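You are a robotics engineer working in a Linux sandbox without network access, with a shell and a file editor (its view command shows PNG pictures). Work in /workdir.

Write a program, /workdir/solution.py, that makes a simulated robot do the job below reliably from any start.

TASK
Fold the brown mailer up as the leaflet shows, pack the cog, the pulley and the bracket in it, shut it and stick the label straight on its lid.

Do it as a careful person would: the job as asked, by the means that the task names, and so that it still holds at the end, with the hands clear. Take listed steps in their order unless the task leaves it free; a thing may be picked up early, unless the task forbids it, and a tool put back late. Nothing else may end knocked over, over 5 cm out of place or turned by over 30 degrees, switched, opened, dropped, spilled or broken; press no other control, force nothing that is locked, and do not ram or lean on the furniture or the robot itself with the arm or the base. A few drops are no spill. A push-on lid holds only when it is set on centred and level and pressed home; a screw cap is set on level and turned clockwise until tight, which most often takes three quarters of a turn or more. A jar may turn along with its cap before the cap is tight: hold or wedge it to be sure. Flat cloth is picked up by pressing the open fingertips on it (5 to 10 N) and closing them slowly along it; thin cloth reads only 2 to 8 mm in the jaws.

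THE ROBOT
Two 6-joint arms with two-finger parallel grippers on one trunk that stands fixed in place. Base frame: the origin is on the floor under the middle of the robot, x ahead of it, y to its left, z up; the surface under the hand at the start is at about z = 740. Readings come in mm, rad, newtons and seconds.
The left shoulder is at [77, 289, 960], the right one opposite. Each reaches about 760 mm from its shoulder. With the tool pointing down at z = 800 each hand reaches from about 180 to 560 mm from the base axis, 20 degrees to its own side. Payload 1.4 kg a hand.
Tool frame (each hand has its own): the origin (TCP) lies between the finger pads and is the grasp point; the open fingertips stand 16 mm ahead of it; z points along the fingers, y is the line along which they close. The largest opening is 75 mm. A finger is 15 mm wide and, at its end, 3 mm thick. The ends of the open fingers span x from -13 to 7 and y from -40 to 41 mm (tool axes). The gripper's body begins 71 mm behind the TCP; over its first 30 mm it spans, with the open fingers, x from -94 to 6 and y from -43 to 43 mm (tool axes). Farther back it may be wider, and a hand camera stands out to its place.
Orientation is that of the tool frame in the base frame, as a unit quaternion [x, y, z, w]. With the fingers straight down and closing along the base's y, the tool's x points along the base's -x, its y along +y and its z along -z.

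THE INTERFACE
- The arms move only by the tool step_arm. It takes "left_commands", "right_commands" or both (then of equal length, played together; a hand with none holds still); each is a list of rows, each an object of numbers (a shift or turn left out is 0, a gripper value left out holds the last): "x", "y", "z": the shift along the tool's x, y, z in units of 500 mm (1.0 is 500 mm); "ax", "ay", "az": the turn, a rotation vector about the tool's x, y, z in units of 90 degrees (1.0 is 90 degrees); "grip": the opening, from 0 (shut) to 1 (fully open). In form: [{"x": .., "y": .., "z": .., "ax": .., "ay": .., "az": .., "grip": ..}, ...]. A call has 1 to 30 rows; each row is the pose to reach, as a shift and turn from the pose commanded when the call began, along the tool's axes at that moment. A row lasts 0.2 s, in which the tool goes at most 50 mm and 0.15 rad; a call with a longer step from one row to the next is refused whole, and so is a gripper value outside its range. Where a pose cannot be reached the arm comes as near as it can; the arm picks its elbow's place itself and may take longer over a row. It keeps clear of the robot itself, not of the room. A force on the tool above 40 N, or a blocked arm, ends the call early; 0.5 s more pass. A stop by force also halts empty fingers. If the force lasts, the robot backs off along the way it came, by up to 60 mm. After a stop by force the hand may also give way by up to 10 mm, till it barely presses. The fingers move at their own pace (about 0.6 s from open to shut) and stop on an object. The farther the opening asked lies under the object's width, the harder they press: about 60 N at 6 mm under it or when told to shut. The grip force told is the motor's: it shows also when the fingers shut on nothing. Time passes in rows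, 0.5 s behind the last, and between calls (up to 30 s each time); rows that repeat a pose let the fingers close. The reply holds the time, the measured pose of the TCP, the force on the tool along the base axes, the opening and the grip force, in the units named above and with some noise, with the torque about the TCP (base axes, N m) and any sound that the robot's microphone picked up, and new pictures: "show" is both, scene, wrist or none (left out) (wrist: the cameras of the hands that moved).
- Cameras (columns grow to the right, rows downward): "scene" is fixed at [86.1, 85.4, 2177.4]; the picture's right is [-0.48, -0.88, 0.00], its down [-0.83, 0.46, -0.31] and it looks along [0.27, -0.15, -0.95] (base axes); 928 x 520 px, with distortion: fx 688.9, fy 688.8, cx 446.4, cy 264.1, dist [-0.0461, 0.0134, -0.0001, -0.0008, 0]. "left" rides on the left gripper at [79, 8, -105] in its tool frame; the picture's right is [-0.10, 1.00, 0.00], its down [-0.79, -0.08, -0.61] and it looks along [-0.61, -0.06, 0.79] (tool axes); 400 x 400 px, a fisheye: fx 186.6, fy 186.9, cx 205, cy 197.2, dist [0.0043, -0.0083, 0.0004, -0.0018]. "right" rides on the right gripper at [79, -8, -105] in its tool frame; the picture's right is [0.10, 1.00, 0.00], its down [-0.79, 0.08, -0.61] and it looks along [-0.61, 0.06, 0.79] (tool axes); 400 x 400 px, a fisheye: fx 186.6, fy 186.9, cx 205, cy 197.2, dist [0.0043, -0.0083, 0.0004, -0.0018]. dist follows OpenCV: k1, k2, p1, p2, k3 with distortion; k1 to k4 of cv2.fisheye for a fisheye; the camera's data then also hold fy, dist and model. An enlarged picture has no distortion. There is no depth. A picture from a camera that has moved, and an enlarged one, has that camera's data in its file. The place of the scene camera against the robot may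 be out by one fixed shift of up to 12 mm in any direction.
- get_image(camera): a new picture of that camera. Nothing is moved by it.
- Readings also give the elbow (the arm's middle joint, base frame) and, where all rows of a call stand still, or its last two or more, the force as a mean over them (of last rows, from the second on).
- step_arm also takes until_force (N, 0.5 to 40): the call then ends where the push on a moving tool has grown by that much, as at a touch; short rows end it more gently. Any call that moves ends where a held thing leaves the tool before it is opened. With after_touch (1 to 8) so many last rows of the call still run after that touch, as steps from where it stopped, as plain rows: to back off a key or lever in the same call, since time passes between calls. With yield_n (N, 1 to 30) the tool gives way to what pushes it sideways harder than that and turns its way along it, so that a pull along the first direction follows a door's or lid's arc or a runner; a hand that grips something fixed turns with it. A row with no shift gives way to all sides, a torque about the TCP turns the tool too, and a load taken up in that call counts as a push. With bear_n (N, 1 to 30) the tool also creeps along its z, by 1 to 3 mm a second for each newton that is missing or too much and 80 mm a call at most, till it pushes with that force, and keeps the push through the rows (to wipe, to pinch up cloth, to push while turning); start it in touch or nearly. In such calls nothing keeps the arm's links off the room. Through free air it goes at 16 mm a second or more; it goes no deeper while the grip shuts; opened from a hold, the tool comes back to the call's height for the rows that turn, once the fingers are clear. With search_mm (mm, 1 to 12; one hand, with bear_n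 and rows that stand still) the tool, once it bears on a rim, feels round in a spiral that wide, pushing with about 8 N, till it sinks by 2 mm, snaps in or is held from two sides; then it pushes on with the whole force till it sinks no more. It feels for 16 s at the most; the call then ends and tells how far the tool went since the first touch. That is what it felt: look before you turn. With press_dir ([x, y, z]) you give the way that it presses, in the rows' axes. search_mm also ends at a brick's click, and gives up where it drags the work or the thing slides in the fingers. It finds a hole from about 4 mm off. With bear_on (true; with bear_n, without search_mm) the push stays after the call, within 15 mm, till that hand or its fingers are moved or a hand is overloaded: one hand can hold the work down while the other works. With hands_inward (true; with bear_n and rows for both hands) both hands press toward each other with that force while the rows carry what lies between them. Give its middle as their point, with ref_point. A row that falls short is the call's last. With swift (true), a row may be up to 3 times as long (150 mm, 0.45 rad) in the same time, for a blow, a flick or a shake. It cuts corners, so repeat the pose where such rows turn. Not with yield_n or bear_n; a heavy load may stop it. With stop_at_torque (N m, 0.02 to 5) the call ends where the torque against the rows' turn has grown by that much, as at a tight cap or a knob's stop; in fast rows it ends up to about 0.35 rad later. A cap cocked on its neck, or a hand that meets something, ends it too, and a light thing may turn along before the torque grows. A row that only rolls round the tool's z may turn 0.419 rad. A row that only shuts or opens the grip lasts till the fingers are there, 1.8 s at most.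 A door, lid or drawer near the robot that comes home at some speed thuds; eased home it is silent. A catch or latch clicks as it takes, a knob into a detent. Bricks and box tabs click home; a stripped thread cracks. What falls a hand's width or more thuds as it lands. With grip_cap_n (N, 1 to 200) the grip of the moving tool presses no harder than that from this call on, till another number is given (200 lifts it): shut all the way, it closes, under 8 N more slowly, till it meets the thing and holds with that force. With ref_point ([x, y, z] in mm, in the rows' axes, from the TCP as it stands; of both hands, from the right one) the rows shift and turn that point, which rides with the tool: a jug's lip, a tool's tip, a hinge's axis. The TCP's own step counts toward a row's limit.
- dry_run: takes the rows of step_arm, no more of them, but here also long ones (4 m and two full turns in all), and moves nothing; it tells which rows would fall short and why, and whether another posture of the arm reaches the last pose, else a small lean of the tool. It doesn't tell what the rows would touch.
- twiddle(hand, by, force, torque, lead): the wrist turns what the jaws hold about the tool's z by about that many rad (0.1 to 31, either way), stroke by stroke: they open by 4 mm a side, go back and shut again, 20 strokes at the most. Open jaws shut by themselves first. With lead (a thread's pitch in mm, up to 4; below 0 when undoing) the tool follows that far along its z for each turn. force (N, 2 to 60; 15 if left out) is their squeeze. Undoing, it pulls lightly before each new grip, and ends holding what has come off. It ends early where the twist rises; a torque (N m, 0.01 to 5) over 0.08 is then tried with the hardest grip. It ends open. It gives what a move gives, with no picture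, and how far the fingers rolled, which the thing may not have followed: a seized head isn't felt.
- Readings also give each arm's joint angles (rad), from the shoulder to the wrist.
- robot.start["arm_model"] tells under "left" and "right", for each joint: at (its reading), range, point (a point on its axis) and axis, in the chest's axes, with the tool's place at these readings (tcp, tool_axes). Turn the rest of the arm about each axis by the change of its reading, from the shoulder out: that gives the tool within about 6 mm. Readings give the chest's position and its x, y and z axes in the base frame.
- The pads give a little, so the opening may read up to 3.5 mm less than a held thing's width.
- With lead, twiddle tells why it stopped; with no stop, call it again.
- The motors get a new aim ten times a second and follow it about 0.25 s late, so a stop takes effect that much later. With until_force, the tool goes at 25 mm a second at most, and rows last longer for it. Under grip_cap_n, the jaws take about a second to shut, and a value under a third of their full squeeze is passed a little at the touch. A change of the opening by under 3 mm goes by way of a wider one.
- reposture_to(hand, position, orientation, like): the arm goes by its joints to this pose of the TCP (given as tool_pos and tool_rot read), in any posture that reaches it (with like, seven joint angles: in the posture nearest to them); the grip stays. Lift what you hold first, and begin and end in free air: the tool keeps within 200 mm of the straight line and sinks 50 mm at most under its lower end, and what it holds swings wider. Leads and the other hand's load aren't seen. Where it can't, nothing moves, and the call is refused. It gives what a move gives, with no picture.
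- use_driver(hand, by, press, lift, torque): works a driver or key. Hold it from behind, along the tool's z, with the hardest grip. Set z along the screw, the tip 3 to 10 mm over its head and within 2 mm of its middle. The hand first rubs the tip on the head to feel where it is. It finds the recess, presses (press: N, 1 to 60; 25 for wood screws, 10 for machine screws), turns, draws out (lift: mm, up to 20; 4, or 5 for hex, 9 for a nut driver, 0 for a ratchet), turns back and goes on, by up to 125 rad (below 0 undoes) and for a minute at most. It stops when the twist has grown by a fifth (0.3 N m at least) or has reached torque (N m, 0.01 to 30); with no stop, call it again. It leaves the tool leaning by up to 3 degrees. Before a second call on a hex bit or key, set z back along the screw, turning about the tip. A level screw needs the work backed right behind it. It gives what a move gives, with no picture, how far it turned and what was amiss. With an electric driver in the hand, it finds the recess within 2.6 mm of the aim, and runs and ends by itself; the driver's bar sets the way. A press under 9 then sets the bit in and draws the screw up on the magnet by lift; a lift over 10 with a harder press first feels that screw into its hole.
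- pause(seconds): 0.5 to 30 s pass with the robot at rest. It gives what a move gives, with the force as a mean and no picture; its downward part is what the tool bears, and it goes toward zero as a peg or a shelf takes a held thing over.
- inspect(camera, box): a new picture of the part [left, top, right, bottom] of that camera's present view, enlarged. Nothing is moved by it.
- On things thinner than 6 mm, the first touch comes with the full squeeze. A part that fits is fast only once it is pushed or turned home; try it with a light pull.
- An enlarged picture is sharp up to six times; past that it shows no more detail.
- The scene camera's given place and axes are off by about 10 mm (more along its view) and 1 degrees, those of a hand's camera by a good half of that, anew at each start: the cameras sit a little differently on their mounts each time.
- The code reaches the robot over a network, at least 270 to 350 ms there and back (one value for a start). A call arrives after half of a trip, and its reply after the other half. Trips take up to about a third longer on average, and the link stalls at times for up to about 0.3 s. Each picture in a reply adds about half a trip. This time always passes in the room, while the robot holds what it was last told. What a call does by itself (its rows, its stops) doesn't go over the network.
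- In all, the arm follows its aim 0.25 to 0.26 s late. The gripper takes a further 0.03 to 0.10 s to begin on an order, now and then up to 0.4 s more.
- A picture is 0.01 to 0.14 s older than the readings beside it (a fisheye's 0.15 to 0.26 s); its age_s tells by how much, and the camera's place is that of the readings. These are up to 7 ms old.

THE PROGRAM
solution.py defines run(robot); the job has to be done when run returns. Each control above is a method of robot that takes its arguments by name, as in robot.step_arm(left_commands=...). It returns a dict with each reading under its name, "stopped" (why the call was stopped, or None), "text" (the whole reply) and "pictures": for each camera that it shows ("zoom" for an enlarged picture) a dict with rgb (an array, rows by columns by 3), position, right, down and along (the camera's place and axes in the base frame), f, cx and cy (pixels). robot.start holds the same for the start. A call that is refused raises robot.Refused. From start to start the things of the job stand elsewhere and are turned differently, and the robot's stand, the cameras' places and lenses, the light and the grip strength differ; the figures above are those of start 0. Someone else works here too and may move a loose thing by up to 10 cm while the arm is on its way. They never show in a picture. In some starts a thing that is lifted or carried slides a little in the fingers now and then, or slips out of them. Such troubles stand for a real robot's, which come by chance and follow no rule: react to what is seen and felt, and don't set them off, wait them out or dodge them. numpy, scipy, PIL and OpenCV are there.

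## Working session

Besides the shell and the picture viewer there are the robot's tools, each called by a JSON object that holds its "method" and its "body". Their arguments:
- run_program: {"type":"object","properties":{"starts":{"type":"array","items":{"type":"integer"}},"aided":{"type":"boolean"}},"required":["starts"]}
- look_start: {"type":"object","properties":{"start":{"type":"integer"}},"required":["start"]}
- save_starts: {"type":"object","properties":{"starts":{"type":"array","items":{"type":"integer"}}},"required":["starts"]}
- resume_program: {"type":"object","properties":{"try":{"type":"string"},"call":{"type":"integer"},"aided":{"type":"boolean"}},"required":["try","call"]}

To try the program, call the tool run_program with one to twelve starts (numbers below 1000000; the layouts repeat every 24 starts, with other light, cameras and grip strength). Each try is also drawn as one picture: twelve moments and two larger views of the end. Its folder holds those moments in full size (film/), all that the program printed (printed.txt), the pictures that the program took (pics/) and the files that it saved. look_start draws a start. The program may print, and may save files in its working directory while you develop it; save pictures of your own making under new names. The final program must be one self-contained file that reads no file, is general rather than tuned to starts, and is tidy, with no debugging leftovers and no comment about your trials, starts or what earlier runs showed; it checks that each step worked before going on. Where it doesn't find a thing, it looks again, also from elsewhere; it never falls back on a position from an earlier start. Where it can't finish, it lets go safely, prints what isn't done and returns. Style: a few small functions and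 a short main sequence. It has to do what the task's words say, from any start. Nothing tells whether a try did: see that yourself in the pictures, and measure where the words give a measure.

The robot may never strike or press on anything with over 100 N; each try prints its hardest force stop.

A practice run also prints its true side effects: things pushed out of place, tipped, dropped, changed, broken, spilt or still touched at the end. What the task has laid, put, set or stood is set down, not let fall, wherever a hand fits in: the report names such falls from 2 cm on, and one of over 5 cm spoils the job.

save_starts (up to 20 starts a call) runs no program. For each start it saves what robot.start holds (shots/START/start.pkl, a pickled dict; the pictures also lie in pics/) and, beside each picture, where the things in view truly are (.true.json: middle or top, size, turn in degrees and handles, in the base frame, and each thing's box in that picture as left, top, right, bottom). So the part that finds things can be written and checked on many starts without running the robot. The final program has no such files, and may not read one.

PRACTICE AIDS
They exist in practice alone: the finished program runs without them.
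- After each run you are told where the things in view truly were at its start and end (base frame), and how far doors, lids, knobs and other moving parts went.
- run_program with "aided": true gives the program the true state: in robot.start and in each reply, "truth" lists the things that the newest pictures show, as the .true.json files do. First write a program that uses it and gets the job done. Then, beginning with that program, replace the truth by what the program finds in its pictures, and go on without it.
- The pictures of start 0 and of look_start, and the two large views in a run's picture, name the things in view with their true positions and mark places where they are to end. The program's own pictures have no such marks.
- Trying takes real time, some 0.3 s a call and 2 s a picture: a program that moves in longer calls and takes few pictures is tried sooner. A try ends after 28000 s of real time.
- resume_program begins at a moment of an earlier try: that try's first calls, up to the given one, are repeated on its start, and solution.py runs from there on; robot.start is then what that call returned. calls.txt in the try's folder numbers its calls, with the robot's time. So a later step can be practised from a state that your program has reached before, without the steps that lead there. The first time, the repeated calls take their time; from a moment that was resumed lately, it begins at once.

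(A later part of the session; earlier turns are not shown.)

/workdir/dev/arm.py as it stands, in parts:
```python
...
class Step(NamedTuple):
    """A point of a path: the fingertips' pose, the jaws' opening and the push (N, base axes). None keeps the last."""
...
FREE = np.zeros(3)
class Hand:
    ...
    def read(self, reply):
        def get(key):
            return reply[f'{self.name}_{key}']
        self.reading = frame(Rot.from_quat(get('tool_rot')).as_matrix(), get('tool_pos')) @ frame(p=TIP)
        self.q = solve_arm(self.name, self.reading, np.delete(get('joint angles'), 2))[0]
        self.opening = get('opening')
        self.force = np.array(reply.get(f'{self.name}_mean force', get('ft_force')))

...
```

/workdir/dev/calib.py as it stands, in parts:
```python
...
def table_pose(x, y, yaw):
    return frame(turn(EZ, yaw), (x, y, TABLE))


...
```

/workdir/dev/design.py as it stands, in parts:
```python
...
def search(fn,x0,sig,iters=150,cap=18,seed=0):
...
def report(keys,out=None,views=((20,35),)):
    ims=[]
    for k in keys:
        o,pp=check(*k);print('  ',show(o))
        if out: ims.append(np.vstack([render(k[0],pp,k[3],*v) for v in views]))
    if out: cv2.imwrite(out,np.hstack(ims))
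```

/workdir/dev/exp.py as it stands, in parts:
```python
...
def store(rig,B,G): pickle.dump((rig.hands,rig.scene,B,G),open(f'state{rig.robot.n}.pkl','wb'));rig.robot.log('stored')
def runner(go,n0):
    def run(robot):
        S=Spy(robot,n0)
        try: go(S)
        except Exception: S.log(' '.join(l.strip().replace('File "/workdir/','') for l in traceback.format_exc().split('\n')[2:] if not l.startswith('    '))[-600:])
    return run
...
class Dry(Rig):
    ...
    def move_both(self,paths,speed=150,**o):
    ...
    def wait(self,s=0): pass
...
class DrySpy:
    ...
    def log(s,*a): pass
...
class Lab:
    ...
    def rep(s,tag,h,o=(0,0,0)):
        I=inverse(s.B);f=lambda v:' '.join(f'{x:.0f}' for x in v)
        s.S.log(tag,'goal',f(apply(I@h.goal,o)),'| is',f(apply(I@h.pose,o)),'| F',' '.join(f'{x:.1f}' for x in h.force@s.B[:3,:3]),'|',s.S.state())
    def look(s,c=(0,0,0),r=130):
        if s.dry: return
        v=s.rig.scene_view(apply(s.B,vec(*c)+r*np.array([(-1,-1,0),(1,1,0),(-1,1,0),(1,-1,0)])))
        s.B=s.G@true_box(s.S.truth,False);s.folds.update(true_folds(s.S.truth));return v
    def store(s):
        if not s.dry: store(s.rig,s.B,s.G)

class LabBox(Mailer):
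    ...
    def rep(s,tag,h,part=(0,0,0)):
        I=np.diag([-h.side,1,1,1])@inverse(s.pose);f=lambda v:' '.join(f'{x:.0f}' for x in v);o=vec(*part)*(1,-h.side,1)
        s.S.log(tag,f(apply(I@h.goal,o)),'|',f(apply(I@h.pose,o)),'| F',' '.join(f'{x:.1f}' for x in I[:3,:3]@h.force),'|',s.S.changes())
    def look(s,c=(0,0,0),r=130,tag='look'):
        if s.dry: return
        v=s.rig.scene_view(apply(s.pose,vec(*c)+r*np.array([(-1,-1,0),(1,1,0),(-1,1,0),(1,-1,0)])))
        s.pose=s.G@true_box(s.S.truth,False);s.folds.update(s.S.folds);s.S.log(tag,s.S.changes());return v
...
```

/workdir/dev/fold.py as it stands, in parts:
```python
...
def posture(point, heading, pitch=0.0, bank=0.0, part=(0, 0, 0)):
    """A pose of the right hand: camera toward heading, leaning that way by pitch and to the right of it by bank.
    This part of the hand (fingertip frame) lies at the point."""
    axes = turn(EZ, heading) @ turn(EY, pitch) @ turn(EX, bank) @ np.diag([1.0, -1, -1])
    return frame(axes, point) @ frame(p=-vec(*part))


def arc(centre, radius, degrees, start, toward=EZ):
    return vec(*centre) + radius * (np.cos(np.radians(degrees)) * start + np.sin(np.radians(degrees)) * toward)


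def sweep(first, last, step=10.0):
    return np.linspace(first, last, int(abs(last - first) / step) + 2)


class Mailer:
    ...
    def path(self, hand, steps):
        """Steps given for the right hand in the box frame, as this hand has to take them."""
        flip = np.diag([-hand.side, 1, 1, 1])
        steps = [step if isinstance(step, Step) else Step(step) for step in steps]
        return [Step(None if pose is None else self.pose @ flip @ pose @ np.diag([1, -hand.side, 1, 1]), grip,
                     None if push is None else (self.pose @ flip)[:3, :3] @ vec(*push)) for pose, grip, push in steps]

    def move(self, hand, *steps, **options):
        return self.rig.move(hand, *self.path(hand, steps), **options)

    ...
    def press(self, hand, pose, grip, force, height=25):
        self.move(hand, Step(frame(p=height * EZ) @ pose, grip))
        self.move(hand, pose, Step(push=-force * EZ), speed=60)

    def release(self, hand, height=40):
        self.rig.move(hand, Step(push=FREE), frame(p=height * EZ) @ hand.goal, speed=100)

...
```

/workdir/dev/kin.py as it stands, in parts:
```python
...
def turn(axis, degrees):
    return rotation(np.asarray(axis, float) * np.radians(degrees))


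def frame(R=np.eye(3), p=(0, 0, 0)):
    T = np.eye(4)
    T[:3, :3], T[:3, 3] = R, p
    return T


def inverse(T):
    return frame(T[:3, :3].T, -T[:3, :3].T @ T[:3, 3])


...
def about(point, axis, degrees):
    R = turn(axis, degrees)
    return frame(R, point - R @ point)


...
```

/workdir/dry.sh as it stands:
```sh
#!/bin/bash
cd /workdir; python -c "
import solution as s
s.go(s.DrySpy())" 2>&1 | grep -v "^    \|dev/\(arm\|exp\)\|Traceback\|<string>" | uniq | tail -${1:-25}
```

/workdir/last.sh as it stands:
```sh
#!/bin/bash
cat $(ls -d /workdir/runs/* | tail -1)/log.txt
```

View /workdir/v/leaflet.png

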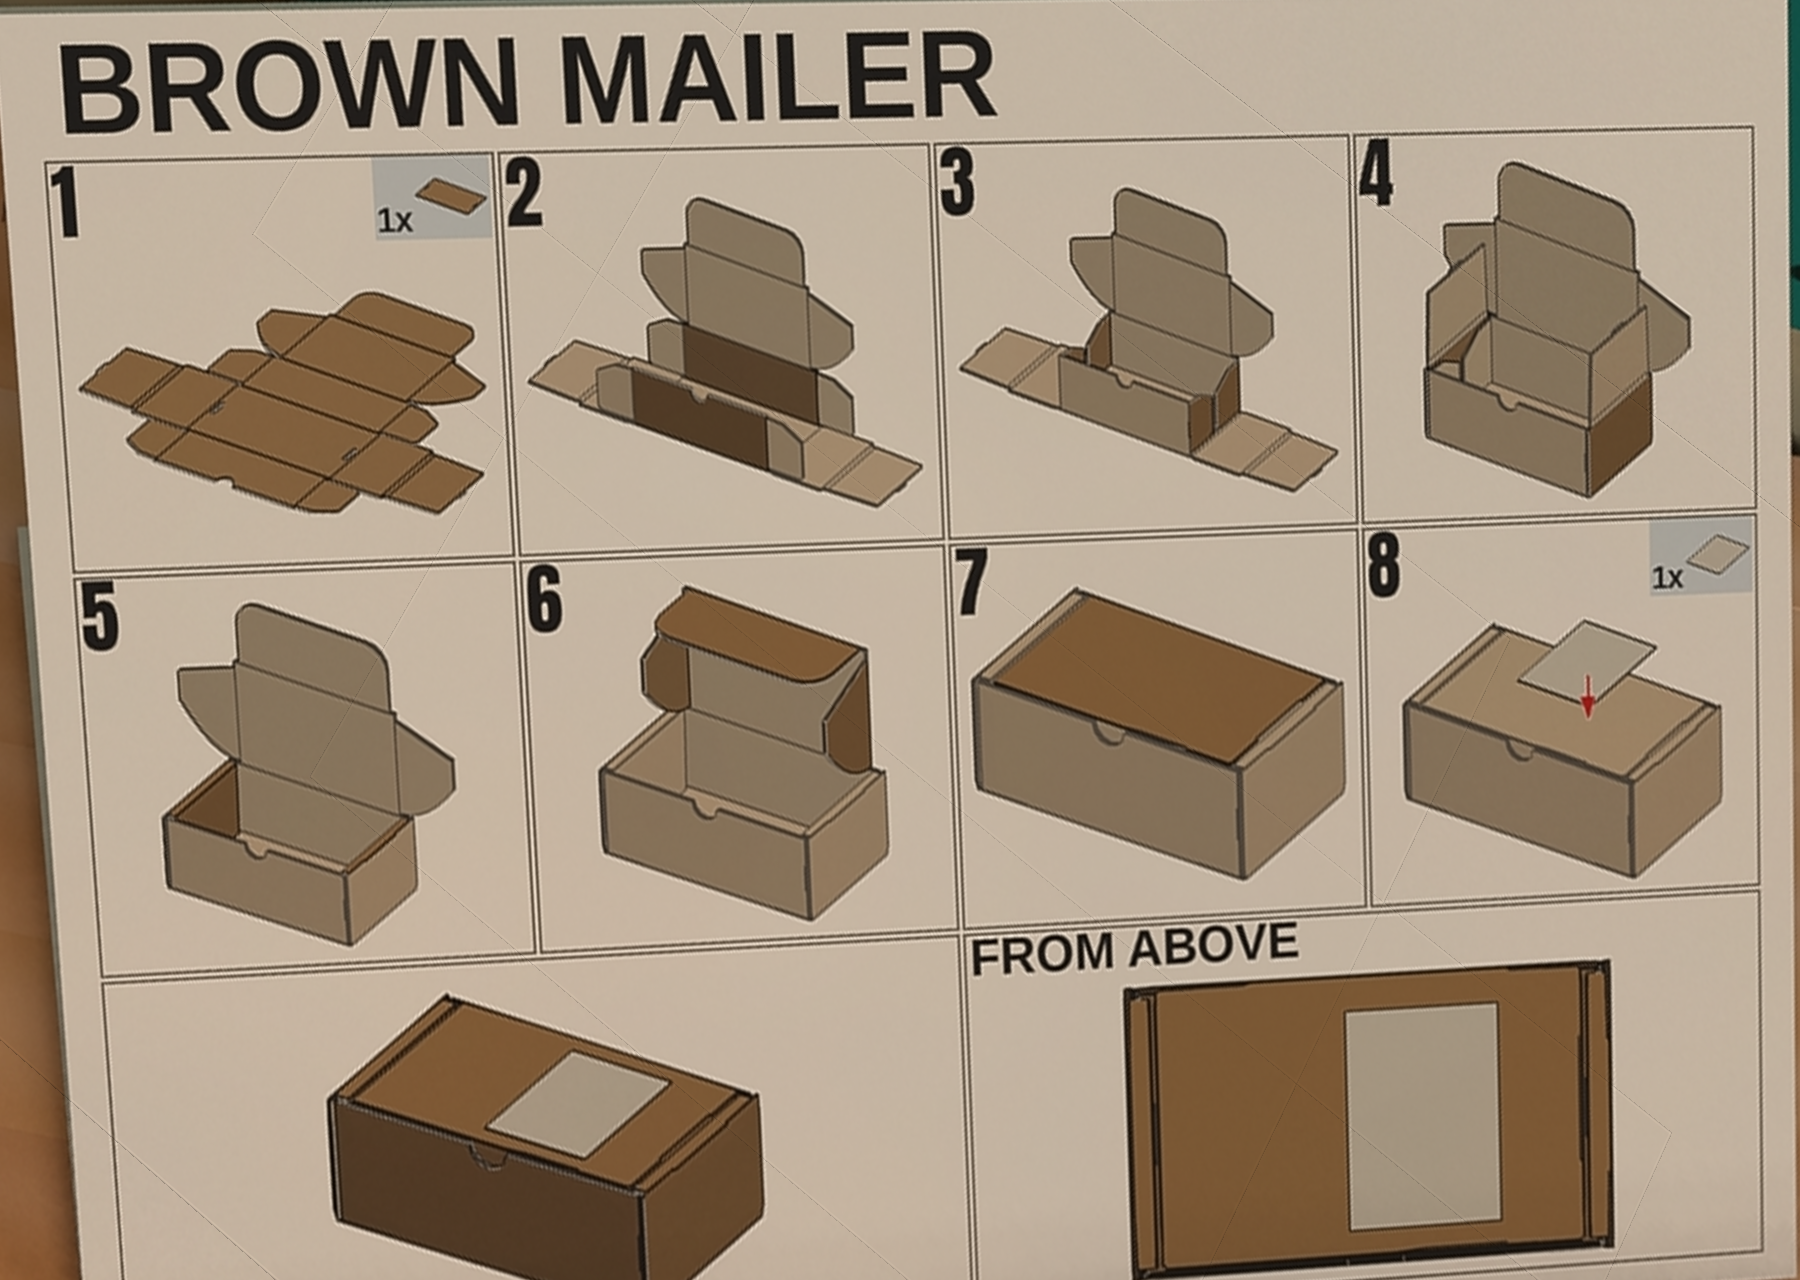

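View /workdir/v/tables.png

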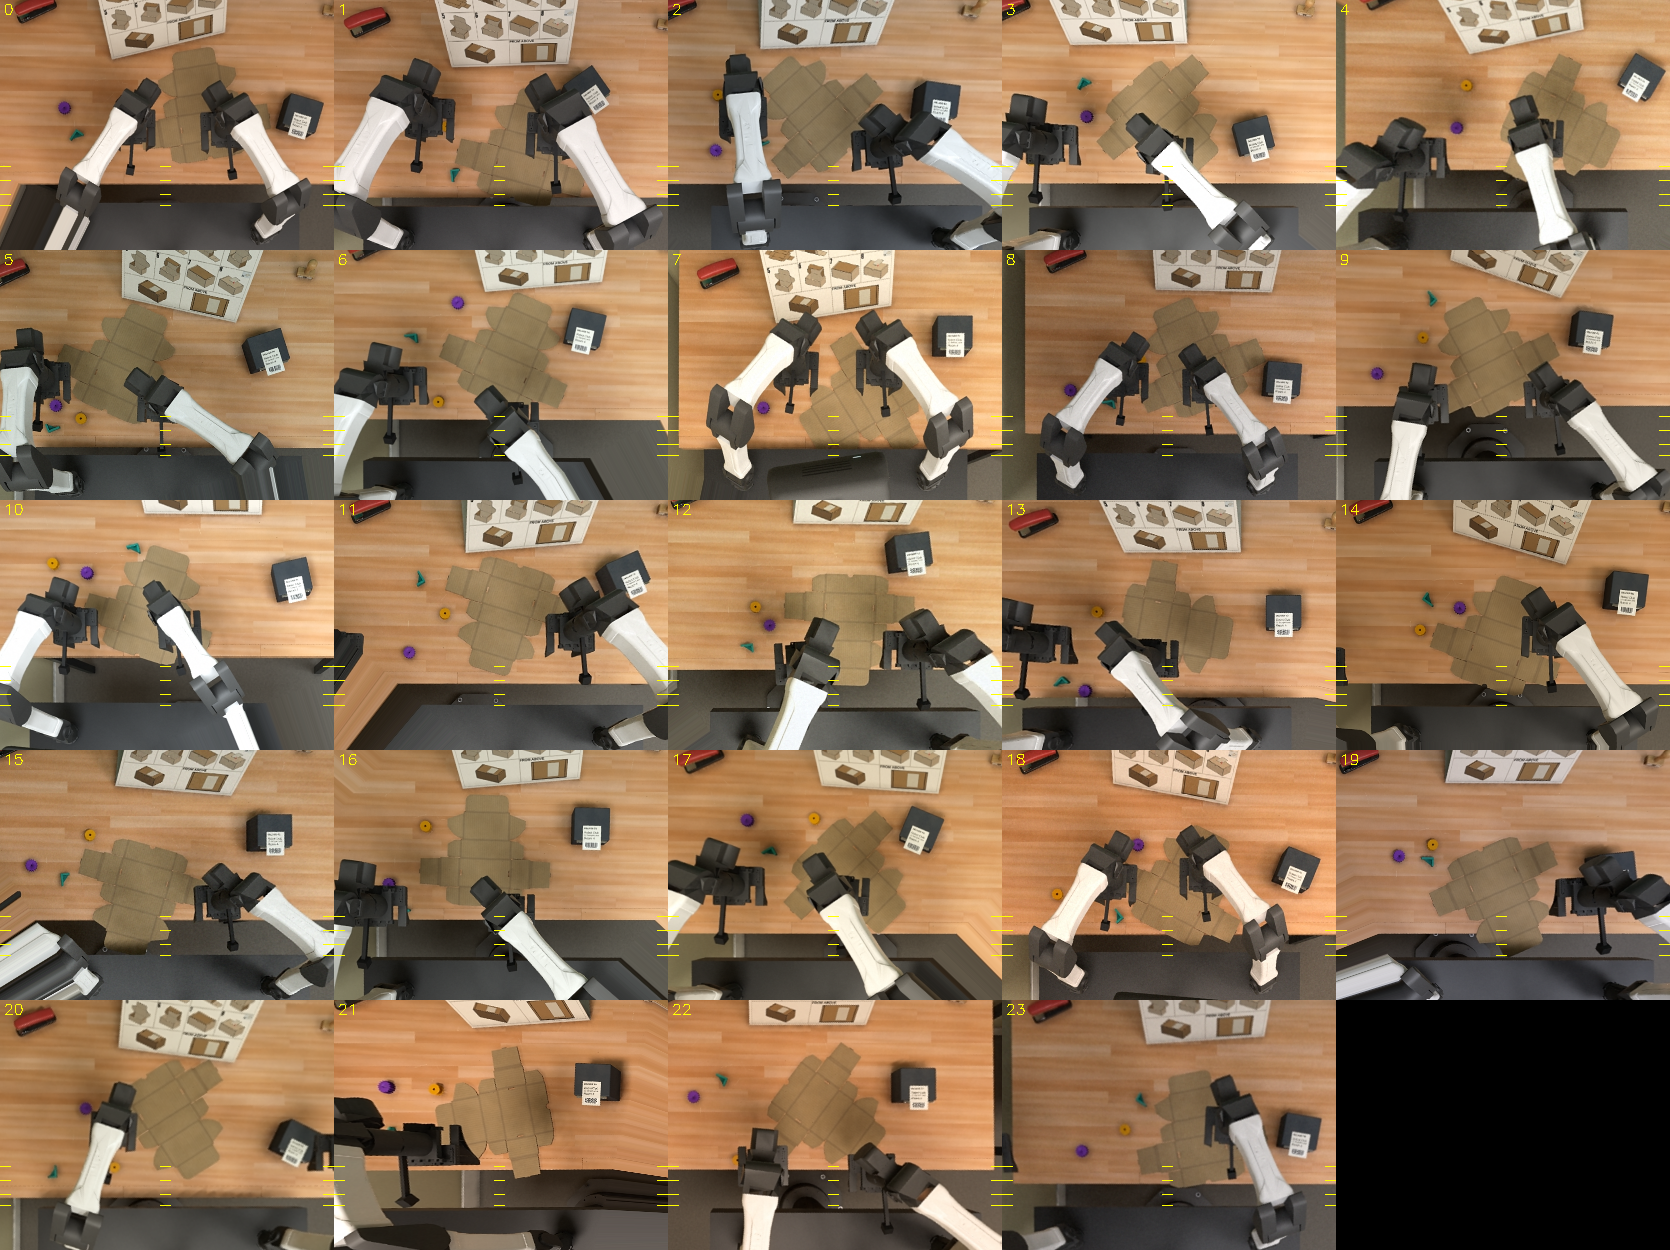

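```bash
cd /workdir; ls runs/020_start14 runs/026_start14; cat runs/020_start14/*.py 2>/dev/null; cat runs/020_start14/log.txt; cat runs/021_start14/*.py;  cat runs/021_start14/log.txt | head -40
```

```text
runs/020_start14:
calls.txt
film
film.png
full.txt
log.txt
pics
printed.txt
solution.py
state401.pkl

runs/026_start14:
calls.txt
film
film.png
full.txt
log.txt
pics
printed.txt
solution.py
state419.pkl
import sys; sys.path.insert(0,'/workdir/dev')
from exp import *
def go(S):
    lab=Lab(S,'/workdir/runs/018_start14/state376.pkl');rig=lab.rig;L,R=rig.hands;P,F,rep=lab.P,lab.F,lab.rep
    o=vec(0,-37.5,0)
    def side(a,r,tilt=10,o=o,c=93.2):
        a=np.radians(a);t=np.radians(tilt)
        return P((c+r*np.cos(a),0,r*np.sin(a)),(-np.sin(t),0,-np.cos(t)),-EY,o)
    rig.move(R,side(0,150,6));rig.move(R,Step(push=F(0,0,-2)),side(0,142,6),speed=40);rig.move_both({R:[Step(push=F(-9,0,-2))],L:[Step(push=F(4,0,-24))]},speed=40);rep('push',R,o)
    for a in (5,10,15,20,25,30,40,50,60):
        b=np.radians(max(0,a-10))
        rig.move(R,Step(side(a,71,6,c=164.5),push=F(-9*np.cos(b),0,-9*np.sin(b))),speed=40);rig.wait();rep(f'a{a}',R,o)
    rig.move(R,Step(push=FREE),side(50,90,6,c=164.5),side(20,100,6,c=164.5));rep('free',R,o)
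    for t in (1,5,30):
        rig.wait(t);S.log(S.state())
    lab.store()
run=runner(go,376)
#379 push goal 235 0 -0 | is 233 -1 -1 | F 8.9 -0.3 1.4 | box[396, -22, 741] -99 t0 LBE=1
#381 a5 goal 235 0 6 | is 233 -2 5 | F 8.4 -0.5 -0.6 | box[396, -22, 741] -99 t0 LBE=1 RO=3
#383 a10 goal 234 0 12 | is 232 -1 13 | F 7.8 -0.1 0.3 | box[396, -22, 741] -99 t0 LBE=1 RI=3 RO=2 RT=4
#385 a15 goal 233 0 18 | is 231 -1 18 | F 7.8 -0.5 0.8 | box[396, -22, 741] -99 t0 LBE=1 RI=8 RT=8
#387 a20 goal 231 0 24 | is 229 -1 24 | F 7.9 -0.3 1.2 | box[397, -22, 741] -99 t0 LBE=1 RI=10 RT=10
#389 a25 goal 229 0 30 | is 227 -1 30 | F 7.7 -0.6 1.4 | box[397, -22, 741] -99 t0 LBE=1 RI=13 RT=12
#391 a30 goal 226 0 36 | is 225 -1 33 | F 7.7 -0.3 1.6 | box[397, -22, 741] -99 t0 LBE=1 RI=14 RT=14
#393 a40 goal 219 0 46 | is 219 -1 43 | F 7.1 -0.6 3.2 | box[397, -22, 741] -99 t0 LBE=1 RI=23 RT=15
#395 a50 goal 210 0 54 | is 211 -1 52 | F 5.5 -0.7 3.1 | box[397, -22, 741] -99 t0 LBE=1 RI=34 RT=14
#397 a60 goal 200 0 61 | is 201 -1 59 | F 4.8 -0.3 4.4 | box[397, -22, 741] -99 t0 LBE=1 RI=48 RT=11
#398 free goal 258 -0 34 | is 259 -1 35 | F -0.4 -0.5 0.6 | box[397, -22, 741] -99 t0 LBE=1 RI=22 RT=-1
#399 box[397, -22, 741] -99 t0 LBE=1 RI=22 RT=-1
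#400 box[397, -22, 741] -99 t0 LBE=1 RI=21 RT=-1
#401 box[397, -23, 741] -99 t0 LBE=1 RI=21 RT=-1
#401 stored
import sys; sys.path.insert(0,'/workdir/dev')
from exp import *
def go(S):
    lab=Lab(S,'/workdir/runs/020_start14/state401.pkl');rig=lab.rig;L,R=rig.hands;P,F,rep=lab.P,lab.F,lab.rep
    o=vec(0,0,0)
    def side(a,r,tilt=10,o=o,c=93.2):
        a=np.radians(a);t=np.radians(tilt)
        return P((c+r*np.cos(a),0,r*np.sin(a)),(-np.sin(t),0,-np.cos(t)),-EY,o)
    rig.move(R,Step(side(15,160,40),0),side(3,150,60),side(3,125,60));rig.move(L,Step(push=F(0,0,-22)))
    rig.move(R,side(20,115,60),side(35,95,60),side(45,62,65),speed=60);rep('in',R)
    now=45
    for top in (60,90,90,110,125,140):
        rig.move(R,*[side(a,62,65) for a in np.linspace(now,top,6)],speed=60);rig.wait();rep(f'top {top}',R,o)
        if top==90: rig.wait(10);rep('held',R,o)
        now=max(top-65,22)
        rig.move(R,*[side(a,62,72 if a<40 else 65) for a in np.linspace(top,now,6)],speed=60);rep(f' back',R,o)
        rig.wait(10);S.log(S.state())
    for t in (30,30,30):
        rig.wait(t);S.log(S.state())
    lab.store()
run=runner(go,401)
#404 in goal 137 -0 44 | is 143 1 53 | F 5.1 -0.4 5.5 | box[397, -23, 741] -99 t0 LBE=1 RI=23 RO=48 RT=1
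#406 top 60 goal 124 0 54 | is 124 1 66 | F 2.9 1.3 2.7 | box[397, -23, 741] -99 t0 LBE=1 RI=23 RO=66 RT=1
#407  back goal 151 0 23 | is 152 0 23 | F -0.9 -2.1 1.8 | box[397, -23, 741] -99 t0 LBE=1 RI=23 RO=32 RT=1
#408 box[397, -23, 741] -99 t0 LBE=1 RI=23 RO=32 RT=1
#410 top 90 goal 93 0 62 | is 97 -0 59 | F 1.6 0.8 -1.0 | box[397, -23, 741] -99 t0 LBE=1 RI=23 RO=88 RT=1
#411 held goal 93 0 62 | is 96 -1 59 | F 1.2 0.8 -1.0 | box[397, -22, 741] -99 t0 LBE=1 RI=23 RO=89 RT=1
#412  back goal 149 0 26 | is 150 0 25 | F 0.1 -0.5 0.3 | box[397, -22, 741] -99 t0 LBE=1 RI=23 RO=49 RT=1
#413 box[397, -23, 741] -99 t0 LBE=1 RI=23 RO=49 RT=1
#415 top 90 goal 93 0 62 | is 94 -1 61 | F 1.4 1.0 -0.5 | box[397, -23, 741] -99 t0 LBE=1 RI=23 RO=90 RT=1
#416 held goal 93 0 62 | is 94 -1 61 | F 1.0 0.8 -0.8 | box[397, -22, 741] -99 t0 LBE=1 RI=23 RO=91 RT=1
#417  back goal 149 0 26 | is 149 -0 26 | F -0.8 -1.2 2.5 | box[397, -23, 741] -99 t0 LBE=1 RI=23 RO=51 RT=1
#418 box[397, -23, 741] -99 t0 LBE=1 RI=23 RO=51 RT=1
#420 top 110 goal 72 0 58 | is 74 -1 56 | F 1.1 0.1 0.6 | box[397, -23, 741] -99 t0 LBE=1 RI=23 RO=110 RT=1
#421  back goal 137 -0 44 | is 138 0 43 | F -0.8 -1.1 1.3 | box[397, -23, 741] -99 t0 LBE=1 RI=23 RO=58 RT=1
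#422 box[397, -23, 741] -99 t0 LBE=1 RI=23 RO=58 RT=1
#424 top 125 goal 58 -0 51 | is 58 -0 51 | F 1.2 -0.0 0.5 | box[397, -23, 741] -99 t0 LBE=1 RI=23 RO=126 RT=1
#425  back goal 124 -0 54 | is 124 1 53 | F 0.1 -1.1 1.9 | box[397, -23, 741] -99 t0 LBE=1 RI=23 RO=68 RT=1
#426 box[397, -23, 741] -99 t0 LBE=1 RI=23 RO=68 RT=1
#428 top 140 goal 46 -0 40 | is 48 -1 41 | F 3.3 -1.3 2.3 | box[397, -23, 741] -99 t0 LBE=1 RI=23 RO=140 RT=1
#429  back goal 109 -0 60 | is 110 0 59 | F -1.3 -2.5 0.5 | box[397, -23, 741] -99 t0 LBE=1 RI=23 RO=78 RT=1
#430 box[397, -23, 741] -99 t0 LBE=1 RI=23 RO=78 RT=1
#431 box[397, -23, 741] -99 t0 LBE=1 RI=22 RO=78
#432 box[397, -23, 741] -99 t0 LBE=1 RI=22 RO=78
#433 box[397, -23, 741] -99 t0 LBE=1 RI=22 RO=78
#433 stored
```

```bash
cd /workdir; python - <<'E'
import re
s=open('dev/fold.py').read()
s=s.replace('''def arc(centre''','''def pointing(point, azimuth, dip, roll, part=(0, 0, 0)):
    """A pose of the right hand: fingers toward azimuth, dipping by dip, the camera rolled from below toward the left."""
    axes = turn(EZ, azimuth) @ turn(EY, dip) @ turn(EX, roll) @ aim(EX, -EZ)
    return frame(axes, point) @ frame(p=-vec(*part))


def arc(centre''',1)
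open('dev/fold.py','w').write(s)
E
cat > t17.py <<'E'
import sys; sys.path.insert(0,'dev')
from design import *
M=np.diag([-1.,1,1,1])
def tilted(B,Sl,Sr,folds,a,*t):
    T=about(vec(168,0,0),EY,a);I=inverse(T)
    return (B@T,Sl._replace(pose=M@I@M@Sl.pose),Sr._replace(pose=I@Sr.pose),folds,*t)
def back(x):
    az,dip,roll,r,az1,dip1,roll1,az2,dip2,roll2,ha,hd,hr=x
    for X in (350,385):
      B=table_pose(X,20,-90);H=Step(pointing((25,0,3),ha,hd,hr),0,(0,0,-21));H2=Step(posture((140,-10,3),-45,15,0),0,(0,0,-21))
      def f(a):
          o=[np.interp(a,(0,90,160),v) for v in ((az,az1,az2),(dip,dip1,dip2),(roll,roll1,roll2))]
          return Step(pointing(arc((58,51.5,5),r,a,EY),*o),0,(0,0,0))
      for t in (5,14): yield tilted(B,f(0),Step(posture((215,0,8),-90),0),{'right inner':t+5},t,('right inner',),('tuck!',))
      for a in (0,40,75): yield B,f(a),H,{'right inner':50,'back':a+5},(),('tuck!',)
      for a in (75,120,160): yield B,f(a),H2,{'right inner':50,'back':a+2},('right inner',),('tuck!',)
x=search(back,(165,38,80,198,150,35,70,130,50,60,135,45,60),(8,5,15,4,15,10,20,20,15,20,20,10,30),iters=120)
report([*back(x)][1:8:2]+[[*back(x)][4]],'v/d.png',((-40,30),))
E
time python t17.py
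```

```text
x [148.  47.  47. 193. 122.  57. 129. 190.  45. 131. 158.  63. -30.] cost 345.5
   r:f-1~right inner 28, l:f+2~table 29, //cmd 57, r:f-2~table 58
   r:f-1~right inner 28, l:f+2~table 29, //cmd 57, r:f-2~table 58
   l:f-0~lid 11, l:f+1~left wing 18, l:f+2~table 29, l:cam~left back ear 35
   l:f+0~lid 21, l:f+1~left wing 31, r:f+2~table 41, //cmd 57
   l:J6 28, l:f+0~lid 28, l:body~tuck 39, r:f+2~table 41
   r:body~right wing 0, r:f-2~right back ear 22, r:f-3~lid 24, r:f-2~back 25
   r:body~right wing -1, r:body~lid -1, r:f-1~right back ear 4, r:f+2~back 13
   r:f-0~right back ear 1, r:f+1~right wing 15, l:f+0~lid 17, l:f+2~left wing 20
   l:J7 22, r:f-1~right inner 28, l:f+2~table 29, //cmd 57
   l:J7 22, r:f-1~right inner 28, l:f+2~table 29, //cmd 57
   l:f-0~lid 11, l:f+1~left wing 18, l:J7 22, l:f+2~table 29
   l:f+0~lid 21, l:f+1~left wing 31, r:f+2~table 41, //cmd 57
   l:f+0~lid 28, l:J6 30, l:body~tuck 39, r:f+2~table 41
   r:body~right wing 0, r:f-2~right back ear 22, r:f-3~lid 24, r:f-2~back 25
   r:body~right wing -1, r:body~lid -1, r:f-1~right back ear 4, r:f+2~back 13
   r:f-0~right back ear 1, r:f+1~right wing 15, l:f+0~lid 17, l:f+2~left wing 20
   r:f-1~right inner 28, l:f+2~table 29, //cmd 57, r:f-2~table 58
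   l:f+0~lid 21, l:f+1~left wing 31, r:f+2~table 41, //cmd 57
   r:body~right wing 0, r:f-2~right back ear 22, r:f-3~lid 24, r:f-2~back 25
   r:f-0~right back ear 1, r:f+1~right wing 15, l:f+0~lid 17, l:f+2~left wing 20
   l:J6 28, l:f+0~lid 28, l:body~tuck 39, r:f+2~table 41
real	0m57.060s
user	0m56.389s
sys	0m0.420s
```

```bash
cd /workdir; sed -i 's/H2=Step(posture((140,-10,3),-45,15,0)/H2=Step(posture((157,0,3),-90,0,-30)/; s/^x=search.*/x=(150,45,50,193,160,48,100,185,45,120,150,60,0)/; s/^report.*/report([*back(x)][:8]);report([*back(x)][1:8:2],"v\/d.png",((-40,30),))/' t17.py; python t17.py
cat > solution.py <<'E'
import sys; sys.path.insert(0,'/workdir/dev')
from exp import *
def go(S):
    m=LabBox(S,'/workdir/runs/026_start14/state419.pkl');rig=m.rig;L,R=rig.hands;rep=m.rep
    m.look()
    HOLD=pointing((25,0,3),150,60,0)
    m.move(R,Step(posture((220,0,80),-90),50))
    m.press(L,HOLD,0,21)
    o=(0,-25,0)
    def tip(a,r): return posture(arc((166,0,0),r,a,EX),-90,0,-6,o)
    m.move(R,tip(15,82));m.move(R,tip(0,77),Step(push=(0,0,-2)),tip(0,69.5),speed=40)
    m.move_both({R:[Step(push=(-9,0,-2))],L:[Step(push=(-4,0,-21))]},speed=40)
    m.move(R,*[Step(tip(a,69.5),push=turn(-EY,max(0,a-10))@vec(-9,0,0)) for a in sweep(5,55)],speed=60);rep('55',R,o)
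    m.move_both({R:[Step(tip(70,63),push=FREE),tip(85,58),tip(105,58)],L:[Step(push=(0,0,-21))]},speed=60);rep('105',R,o)
    m.move(R,tip(70,75),tip(70,100));rep('free',R,o)
    m.release(L,60)
    m.move(L,pointing((200,200,150),150,45,50))
    m.look();m.store()
    def down(a): return posture(arc((168,0,3),50,a,EX),-90,0,0)
    m.move(R,Step(down(80),0))
    for a in (40,30,20,10,0):
        m.move(R,down(a+10),down(a),speed=60);rig.wait();m.look(tag=f'seesaw {a}')
    m.store()
run=runner(go,419)
E
./dry.sh
```

```text
   l:f+2~table 27, r:f-1~right inner 28, //cmd 57, r:f-2~table 58
   l:f+2~table 27, r:f-1~right inner 28, //cmd 57, r:f-2~table 58
   l:f-0~lid 11, l:f+1~left wing 18, l:f+2~table 27, l:cam~left back ear 34
   l:f+0~lid 22, l:f+0~left wing 33, r:f+2~table 43, l:body~tuck 49
   r:body~lid 9, l:f+0~lid 26, r:body~back 31, l:body~tuck 42
   r:f-3~right inner 7, r:body~right wing 22, l:f+0~lid 24, r:f+2~right back ear 30
   r:f-3~right inner 7, r:body~right wing 15, r:f+1~right back ear 24, l:f+0~lid 24
   r:f-3~right inner 7, l:f+0~lid 19, r:f+0~right back ear 19, l:f+0~left wing 23
   l:f+2~table 27, r:f-1~right inner 28, //cmd 57, r:f-2~table 58
   l:f+0~lid 22, l:f+0~left wing 33, r:f+2~table 43, l:body~tuck 49
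   r:f-3~right inner 7, r:body~right wing 22, l:f+0~lid 24, r:f+2~right back ear 30
   r:f-3~right inner 7, l:f+0~lid 19, r:f+0~right back ear 19, l:f+0~left wing 23
```

View /workdir/v/d.png

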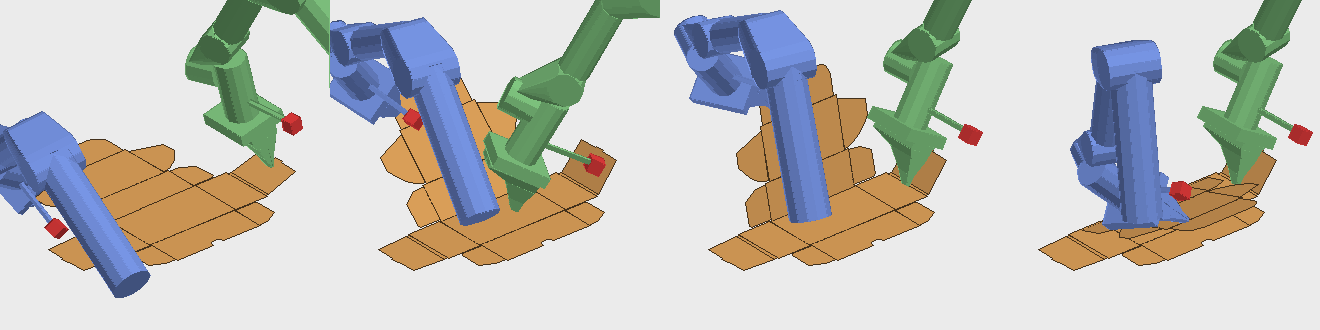

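{"method": "resume_program", "body": {"try": "026_start14", "call": 419, "aided": true}}

```text
start 14: the program ran to its end; ended at 486 s after 29 calls; force stops 0; side effects: post box right inner is still touched; picture: runs/029_start14/film.png
truly, at the start (base frame, mm): brown mailer middle [342.0, 29.0, 741.0], turned -108.0 degrees; cog middle [511.0, 156.0, 748.0], turned -55.0 degrees; brown mailer inside top [346.0, 28.0, 743.0], turned -108.0 degrees; pulley middle [432.0, 298.0, 748.0], turned 138.0 degrees; bracket middle [541.0, 264.0, 748.0], turned -125.0 degrees; label middle [510.0, -414.0, 815.0], turned -96.0 degrees; brown mailer right outer wall middle [302.0, -92.0, 741.0], turned to -0.0 degrees (shut 90.0, open 0.0); brown mailer right wall top middle [290.0, -127.0, 741.0], turned to -0.0 degrees (shut 90.0, open 0.0); brown mailer right inner wall middle [279.0, -162.0, 741.0], turned to -0.0 degrees (shut 90.0, open 0.0); brown mailer right back ear middle [387.0, -104.0, 741.0], turned to 0.0 degrees (shut 90.0, open 0.0); brown mailer right front ear middle [227.0, -51.0, 741.0], turned to -0.0 degrees (shut 90.0, open 0.0); brown mailer back wall middle [424.0, 2.0, 741.0], turned to -0.0 degrees (shut 90.0, open 0.0); brown mailer right lid wing middle [469.0, -126.0, 741.0], turned to 0.0 degrees (shut 90.0, open 0.0); brown mailer front wall middle [262.0, 56.0, 741.0], turned to 0.0 degrees (shut 90.0, open 0.0); brown mailer lid middle [503.0, -24.0, 741.0], turned to -0.0 degrees (shut 90.0, open 0.0); brown mailer left back ear middle [458.0, 110.0, 741.0], turned to 0.0 degrees (shut 90.0, open 0.0)
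truly, at the end (base frame, mm): brown mailer middle [369.0, -2.0, 742.0], turned -93.0 degrees; cog middle [511.0, 156.0, 748.0], turned -55.0 degrees; brown mailer inside top [373.0, -2.0, 744.0], turned -93.0 degrees; pulley middle [432.0, 298.0, 748.0], turned 138.0 degrees; bracket middle [541.0, 264.0, 748.0], turned -125.0 degrees; label middle [510.0, -414.0, 815.0], turned -96.0 degrees; brown mailer right inner wall middle [357.0, -203.0, 742.0], turned to 4.9 degrees (shut 90.0, open 0.0); brown mailer right wall top middle [359.0, -166.0, 742.0], turned to -3.1 degrees (shut 90.0, open 0.0); brown mailer right outer wall middle [361.0, -129.0, 742.0], turned to -0.8 degrees (shut 90.0, open 0.0); brown mailer right front ear middle [278.0, -109.0, 743.0], turned to 0.0 degrees (shut 90.0, open 0.0); brown mailer right back ear middle [446.0, -119.0, 743.0], turned to 0.1 degrees (shut 90.0, open 0.0); brown mailer left lid wing middle [543.0, 95.0, 742.0], turned to 0.8 degrees (shut 90.0, open 0.0); brown mailer right lid wing middle [531.0, -118.0, 742.0], turned to 0.1 degrees (shut 90.0, open 0.0); brown mailer left back ear middle [459.0, 106.0, 742.0], turned to 1.0 degrees (shut 90.0, open 0.0); brown mailer front wall middle [284.0, 3.0, 742.0], turned to 0.1 degrees (shut 90.0, open 0.0); brown mailer back wall middle [454.0, -7.0, 742.0], turned to -0.1 degrees (shut 90.0, open 0.0)
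truly, parts that move: brown mailer right outer wall turns from 90 (shut) to 0 (open) degrees: -0 at the start, -0.8 to 4.2 on the way, -0.8 at the end; brown mailer right wall top turns from 90 (shut) to 0 (open) degrees: -0 at the start, -3.1 to 14.5 on the way, -3.1 at the end; brown mailer right inner wall turns from 90 (shut) to 0 (open) degrees: -0 at the start, -0 to 83.4 on the way, 4.9 at the end; brown mailer right back ear turns from 90 (shut) to 0 (open) degrees: 0 at the start, 0 to 0.1 on the way, 0.1 at the end; brown mailer right front ear turns from 90 (shut) to 0 (open) degrees: -0 at the start, -0 to -0 on the way, 0 at the end; brown mailer back wall turns from 90 (shut) to 0 (open) degrees: -0 at the start, -0.1 to -0 on the way, -0.1 at the end; brown mailer right lid wing turns from 90 (shut) to 0 (open) degrees: 0 at the start, 0 to 0.1 on the way, 0.1 at the end; brown mailer front wall turns from 90 (shut) to 0 (open) degrees: 0 at the start, 0 to 0.1 on the way, 0.1 at the end
```

```bash
cd /workdir; ./last.sh
```

```text
#420 look X=369 yaw=-93
#427 55 206 0 57 | 194 -1 54 | F 2.4 0.5 1.7 | RI=46 RO=4 RT=14
#428 105 151 0 56 | 159 -1 56 | F 2.0 -1.4 1.1 | RI=83 RO=3
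#429 free 200 0 94 | 202 0 95 | F -1.1 2.8 -1.6 | RI=40 RO=0 RT=2
#432 look 
#432 stored
#436 seesaw 40 RI=37
#439 seesaw 30 RI=30 RT=0 Y=-2
#442 seesaw 20 RI=20 RT=-1
#445 seesaw 10 RI=14 RT=-2
#448 seesaw 0 RI=5
#448 stored
```

```bash
cd /workdir; cat > solution.py <<'E'
import sys; sys.path.insert(0,'/workdir/dev')
from exp import *
def go(S):
    m=LabBox(S,'/workdir/runs/026_start14/state419.pkl');rig=m.rig;L,R=rig.hands;rep=m.rep
    m.look()
    HOLD=pointing((25,0,3),150,58,0)
    m.move(R,Step(posture((220,0,80),-90),50))
    m.press(L,HOLD,0,21)
    o=(0,-25,0)
    def tip(a,r): return posture(arc((166,0,0),r,a,EX),-90,0,-6,o)
    m.move(R,tip(15,82));m.move(R,tip(0,77),Step(push=(0,0,-2)),tip(0,69.5),speed=40)
    m.move_both({R:[Step(push=(-9,0,-2))],L:[Step(push=(-4,0,-21))]},speed=40)
    m.move(R,*[Step(tip(a,69.5),push=turn(-EY,max(0,a-10))@vec(-9,0,0)*min(1,(75-a)/40)) for a in sweep(5,55)],speed=60);rep('55',R,o)
    m.move_both({R:[Step(tip(70,62),push=FREE),tip(85,52)],L:[Step(push=(0,0,-21))]},speed=60);rep('85',R,o)
    PINCH=posture((168,0,50),-90)
    m.move(R,Step(PINCH,8),Step(grip=0),speed=60,grip_cap_n=30);rig.wait(1);rep('pinch',R);S.log(R.opening)
    m.release(L,60)
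    def f(a,x=58,r=193):
        return pointing(arc((x,51.5,5),r,a,EY),*[np.interp(a,(0,90,160),v) for v in ((150,160,185),(45,48,45),(50,100,120))])
    m.move(L,frame(p=(70,0,120))@f(0),frame(p=(75,0,5))@f(0))
    m.look();m.store()
    m.move(R,about(vec(0,-120,0),EX,7)@frame(p=(0,0,5))@PINCH,speed=60);m.look0=m.pose;m.look((0,150,0),tag='tilt');m.pose=m.look0
    if not m.dry: S.log([(t['name'],t['centre']) for t in S.truth if 'tuck' in t['name']])
    m.move(L,f(0),speed=60)
    m.move(R,frame(p=(0,0,6))@PINCH,Step(posture((190,0,56),-90),60),frame(p=(0,0,50))@PINCH,speed=60);m.look(tag='laid')
    m.press(R,HOLD,0,21,60);m.look(tag='held');m.store()
    for a0,a1 in ((0,20),(20,50),(50,85),(85,40)):
        m.move(L,*[f(a) for a in sweep(a0,a1)],speed=100);m.look((0,50,0),tag=a1);rep('L',L)
    m.release(R,30);m.move(R,posture((150,-10,90),-90,0,-30))
    m.press(R,posture((157,0,3),-90,0,-30),0,21,40);m.store()
    for a0,a1 in ((40,100),(100,130),(130,150),(150,158),(158,70)):
        m.move(L,*[f(a) for a in sweep(a0,a1)],speed=100);m.look((0,20,0),tag=a1);rep('L',L)
    m.store()
run=runner(go,419)
E
./dry.sh
```

```text
(no output)
```

{"method": "resume_program", "body": {"try": "026_start14", "call": 419, "aided": true}}

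```text
start 14: the program ran to its end; ended at 487 s after 22 calls; force stops 0; side effects: post box is still touched; picture: runs/030_start14/film.png
truly, at the start (base frame, mm): brown mailer middle [342.0, 29.0, 741.0], turned -108.0 degrees; cog middle [511.0, 156.0, 748.0], turned -55.0 degrees; brown mailer inside top [346.0, 28.0, 743.0], turned -108.0 degrees; pulley middle [432.0, 298.0, 748.0], turned 138.0 degrees; bracket middle [541.0, 264.0, 748.0], turned -125.0 degrees; label middle [510.0, -414.0, 815.0], turned -96.0 degrees; brown mailer right outer wall middle [302.0, -92.0, 741.0], turned to -0.0 degrees (shut 90.0, open 0.0); brown mailer right wall top middle [290.0, -127.0, 741.0], turned to -0.0 degrees (shut 90.0, open 0.0); brown mailer right inner wall middle [279.0, -162.0, 741.0], turned to -0.0 degrees (shut 90.0, open 0.0); brown mailer right back ear middle [387.0, -104.0, 741.0], turned to 0.0 degrees (shut 90.0, open 0.0); brown mailer right front ear middle [227.0, -51.0, 741.0], turned to -0.0 degrees (shut 90.0, open 0.0); brown mailer back wall middle [424.0, 2.0, 741.0], turned to -0.0 degrees (shut 90.0, open 0.0); brown mailer right lid wing middle [469.0, -126.0, 741.0], turned to 0.0 degrees (shut 90.0, open 0.0); brown mailer front wall middle [262.0, 56.0, 741.0], turned to 0.0 degrees (shut 90.0, open 0.0); brown mailer lid middle [503.0, -24.0, 741.0], turned to -0.0 degrees (shut 90.0, open 0.0); brown mailer left back ear middle [458.0, 110.0, 741.0], turned to 0.0 degrees (shut 90.0, open 0.0)
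truly, at the end (base frame, mm): brown mailer middle [366.0, 2.0, 741.0], turned -98.0 degrees; cog middle [511.0, 156.0, 748.0], turned -55.0 degrees; brown mailer inside top [370.0, 1.0, 743.0], turned -98.0 degrees; pulley middle [432.0, 298.0, 748.0], turned 138.0 degrees; bracket middle [541.0, 264.0, 748.0], turned -125.0 degrees; label middle [510.0, -414.0, 815.0], turned -96.0 degrees; brown mailer left lid wing middle [548.0, 84.0, 742.0], turned to 0.8 degrees (shut 90.0, open 0.0); brown mailer front wall middle [282.0, 14.0, 742.0], turned to 1.2 degrees (shut 90.0, open 0.0); brown mailer tuck flap middle [613.0, -34.0, 742.0], turned to 0.2 degrees (shut 90.0, open 0.0); brown mailer right outer wall middle [348.0, -125.0, 742.0], turned to 0.4 degrees (shut 90.0, open 0.0); brown mailer back wall middle [451.0, -11.0, 742.0], turned to 0.0 degrees (shut 90.0, open 0.0); brown mailer lid middle [534.0, -22.0, 742.0], turned to -0.0 degrees (shut 90.0, open 0.0); brown mailer right front ear middle [267.0, -98.0, 742.0], turned to 0.1 degrees (shut 90.0, open 0.0); brown mailer right back ear middle [433.0, -122.0, 742.0], turned to 0.1 degrees (shut 90.0, open 0.0); brown mailer right wall top middle [343.0, -162.0, 742.0], turned to 1.2 degrees (shut 90.0, open 0.0); brown mailer left back ear middle [465.0, 101.0, 742.0], turned to 1.0 degrees (shut 90.0, open 0.0)
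truly, parts that move: brown mailer right outer wall turns from 90 (shut) to 0 (open) degrees: -0 at the start, -0 to 6.1 on the way, 0.4 at the end; brown mailer right wall top turns from 90 (shut) to 0 (open) degrees: -0 at the start, -0.7 to 14 on the way, 1.2 at the end; brown mailer right inner wall turns from 90 (shut) to 0 (open) degrees: -0 at the start, -0 to 76.6 on the way, 43.2 at the end; brown mailer right back ear turns from 90 (shut) to 0 (open) degrees: 0 at the start, 0 to 0.1 on the way, 0.1 at the end; brown mailer right front ear turns from 90 (shut) to 0 (open) degrees: -0 at the start, -0 to 0.1 on the way, 0.1 at the end; brown mailer back wall turns from 90 (shut) to 0 (open) degrees: -0 at the start, -0.3 to -0 on the way, 0 at the end; brown mailer right lid wing turns from 90 (shut) to 0 (open) degrees: 0 at the start, 0 to 0.1 on the way, 0.1 at the end; brown mailer front wall turns from 90 (shut) to 0 (open) degrees: 0 at the start, 0 to 1.2 on the way, 1.2 at the end
```

```bash
cd /workdir; ./last.sh
```

```text
#420 look X=369 yaw=-93
#427 55 206 0 57 | 208 -0 54 | F 2.9 -0.5 1.2 | RI=39 RT=14
#428 85 171 0 52 | 180 -0 54 | F 1.8 -1.9 2.1 | RI=67 RT=12
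#430 pinch 168 0 50 | 168 1 51 | F -0.2 0.1 0.6 | RI=76 RO=2
#430 2.3
#433 look Y=-2
#433 stored
#435 tilt RI=74 RO=5 RT=9 X=367 Z=14 tilt=7
#435 [('brown mailer tuck flap', [615.0, -18.0, 783.0])]
#438 laid RI=43 RO=0 RT=1 Y=2 Z=1 tilt=0 yaw=-98
#441 held 
#441 stored
#441 File "solution.py", line 28, in go dev/fold.py", line 37, in move dev/arm.py", line 143, in move dev/arm.py", line 147, in move_both dev/arm.py", line 103, in plan arm.Failed: the left arm cannot reach [622.  26. 745.] [0.27 1.58 0.24 0.8  0.95 0.16] 
```

```bash
cd /workdir; cat > solution.py <<'E'
import sys; sys.path.insert(0,'/workdir/dev')
from exp import *
def go(S):
    m=LabBox(S,'/workdir/runs/030_start14/state433.pkl');rig=m.rig;L,R=rig.hands;rep=m.rep
    def peek(tag,c=(0,0,0)):
        p=m.pose;m.look(c,tag=tag);m.pose=p
    def f(a,x=58,r=193):
        return pointing(arc((x,51.5,5),r,a,EY),*[np.interp(a,(0,90,160),v) for v in ((150,160,185),(45,48,45),(50,100,120))])
    m.move(L,frame(p=(70,0,120))@f(0))
    PINCH=posture((168,0,50),-90)
    m.press(L,posture((30,-85,3),-20,25,10),0,21,60)
    m.move(R,Step(grip=0),grip_cap_n=200)
    def twist(P,sy,a): return about(vec(0,51.5*sy,1.4),-sy*EX,a)@P
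    for a0,a1 in ((0,15),(15,30),(30,55),(55,20),(20,0)):
        m.move(R,*[twist(PINCH,-1,a) for a in sweep(a0,a1)],speed=60);peek(a1);rep('R',R)
        if a1==20: m.release(L,60)
    m.move(R,Step(grip=60));m.look()
    PINCH=posture((168,0,48),-90,40)
    m.store()
run=runner(go,433)
E
./dry.sh
```

```text
go:15 ['body -35 cam']
```

```bash
cd /workdir; cat > solution.py <<'E'
import sys; sys.path.insert(0,'/workdir/dev')
from exp import *
def go(S):
    m=LabBox(S,'/workdir/runs/030_start14/state433.pkl');rig=m.rig;L,R=rig.hands;rep=m.rep
    def peek(tag,c=(0,0,0)):
        p=m.pose;m.look(c,tag=tag);m.pose=p
    def f(a,x=58,r=193):
        return pointing(arc((x,51.5,5),r,a,EY),*[np.interp(a,(0,90,160),v) for v in ((150,160,185),(45,48,45),(50,100,120))])
    m.move(L,frame(p=(70,0,120))@f(0))
    def twist(P,sy,a): return about(vec(0,51.5*sy,1.4),-sy*EX,a)@P
    for sy,hold,PINCH,top in ((-1,posture((30,-85,3),-20,25,10),posture((168,5,48),-90,-27),55),(1,posture((50,100,3),-10,35,15),posture((168,-20,48),-90,55),60)):
        m.press(L,hold,0,21,60)
        m.move(R,Step(grip=12),PINCH,Step(grip=0),Step(),Step(),grip_cap_n=200)
        for a0,a1 in ((0,15),(15,30),(30,top),(top,20),(20,0)):
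            m.move(R,*[twist(PINCH,sy,a) for a in sweep(a0,a1)],speed=60);peek(a1);rep('R',R)
            if a1==20: m.release(L,100)
        m.look();m.store()
run=runner(go,433)
E
./dry.sh
```

```text
go:13 ['body 7 cam']
go:15 ['body 7 cam']
```

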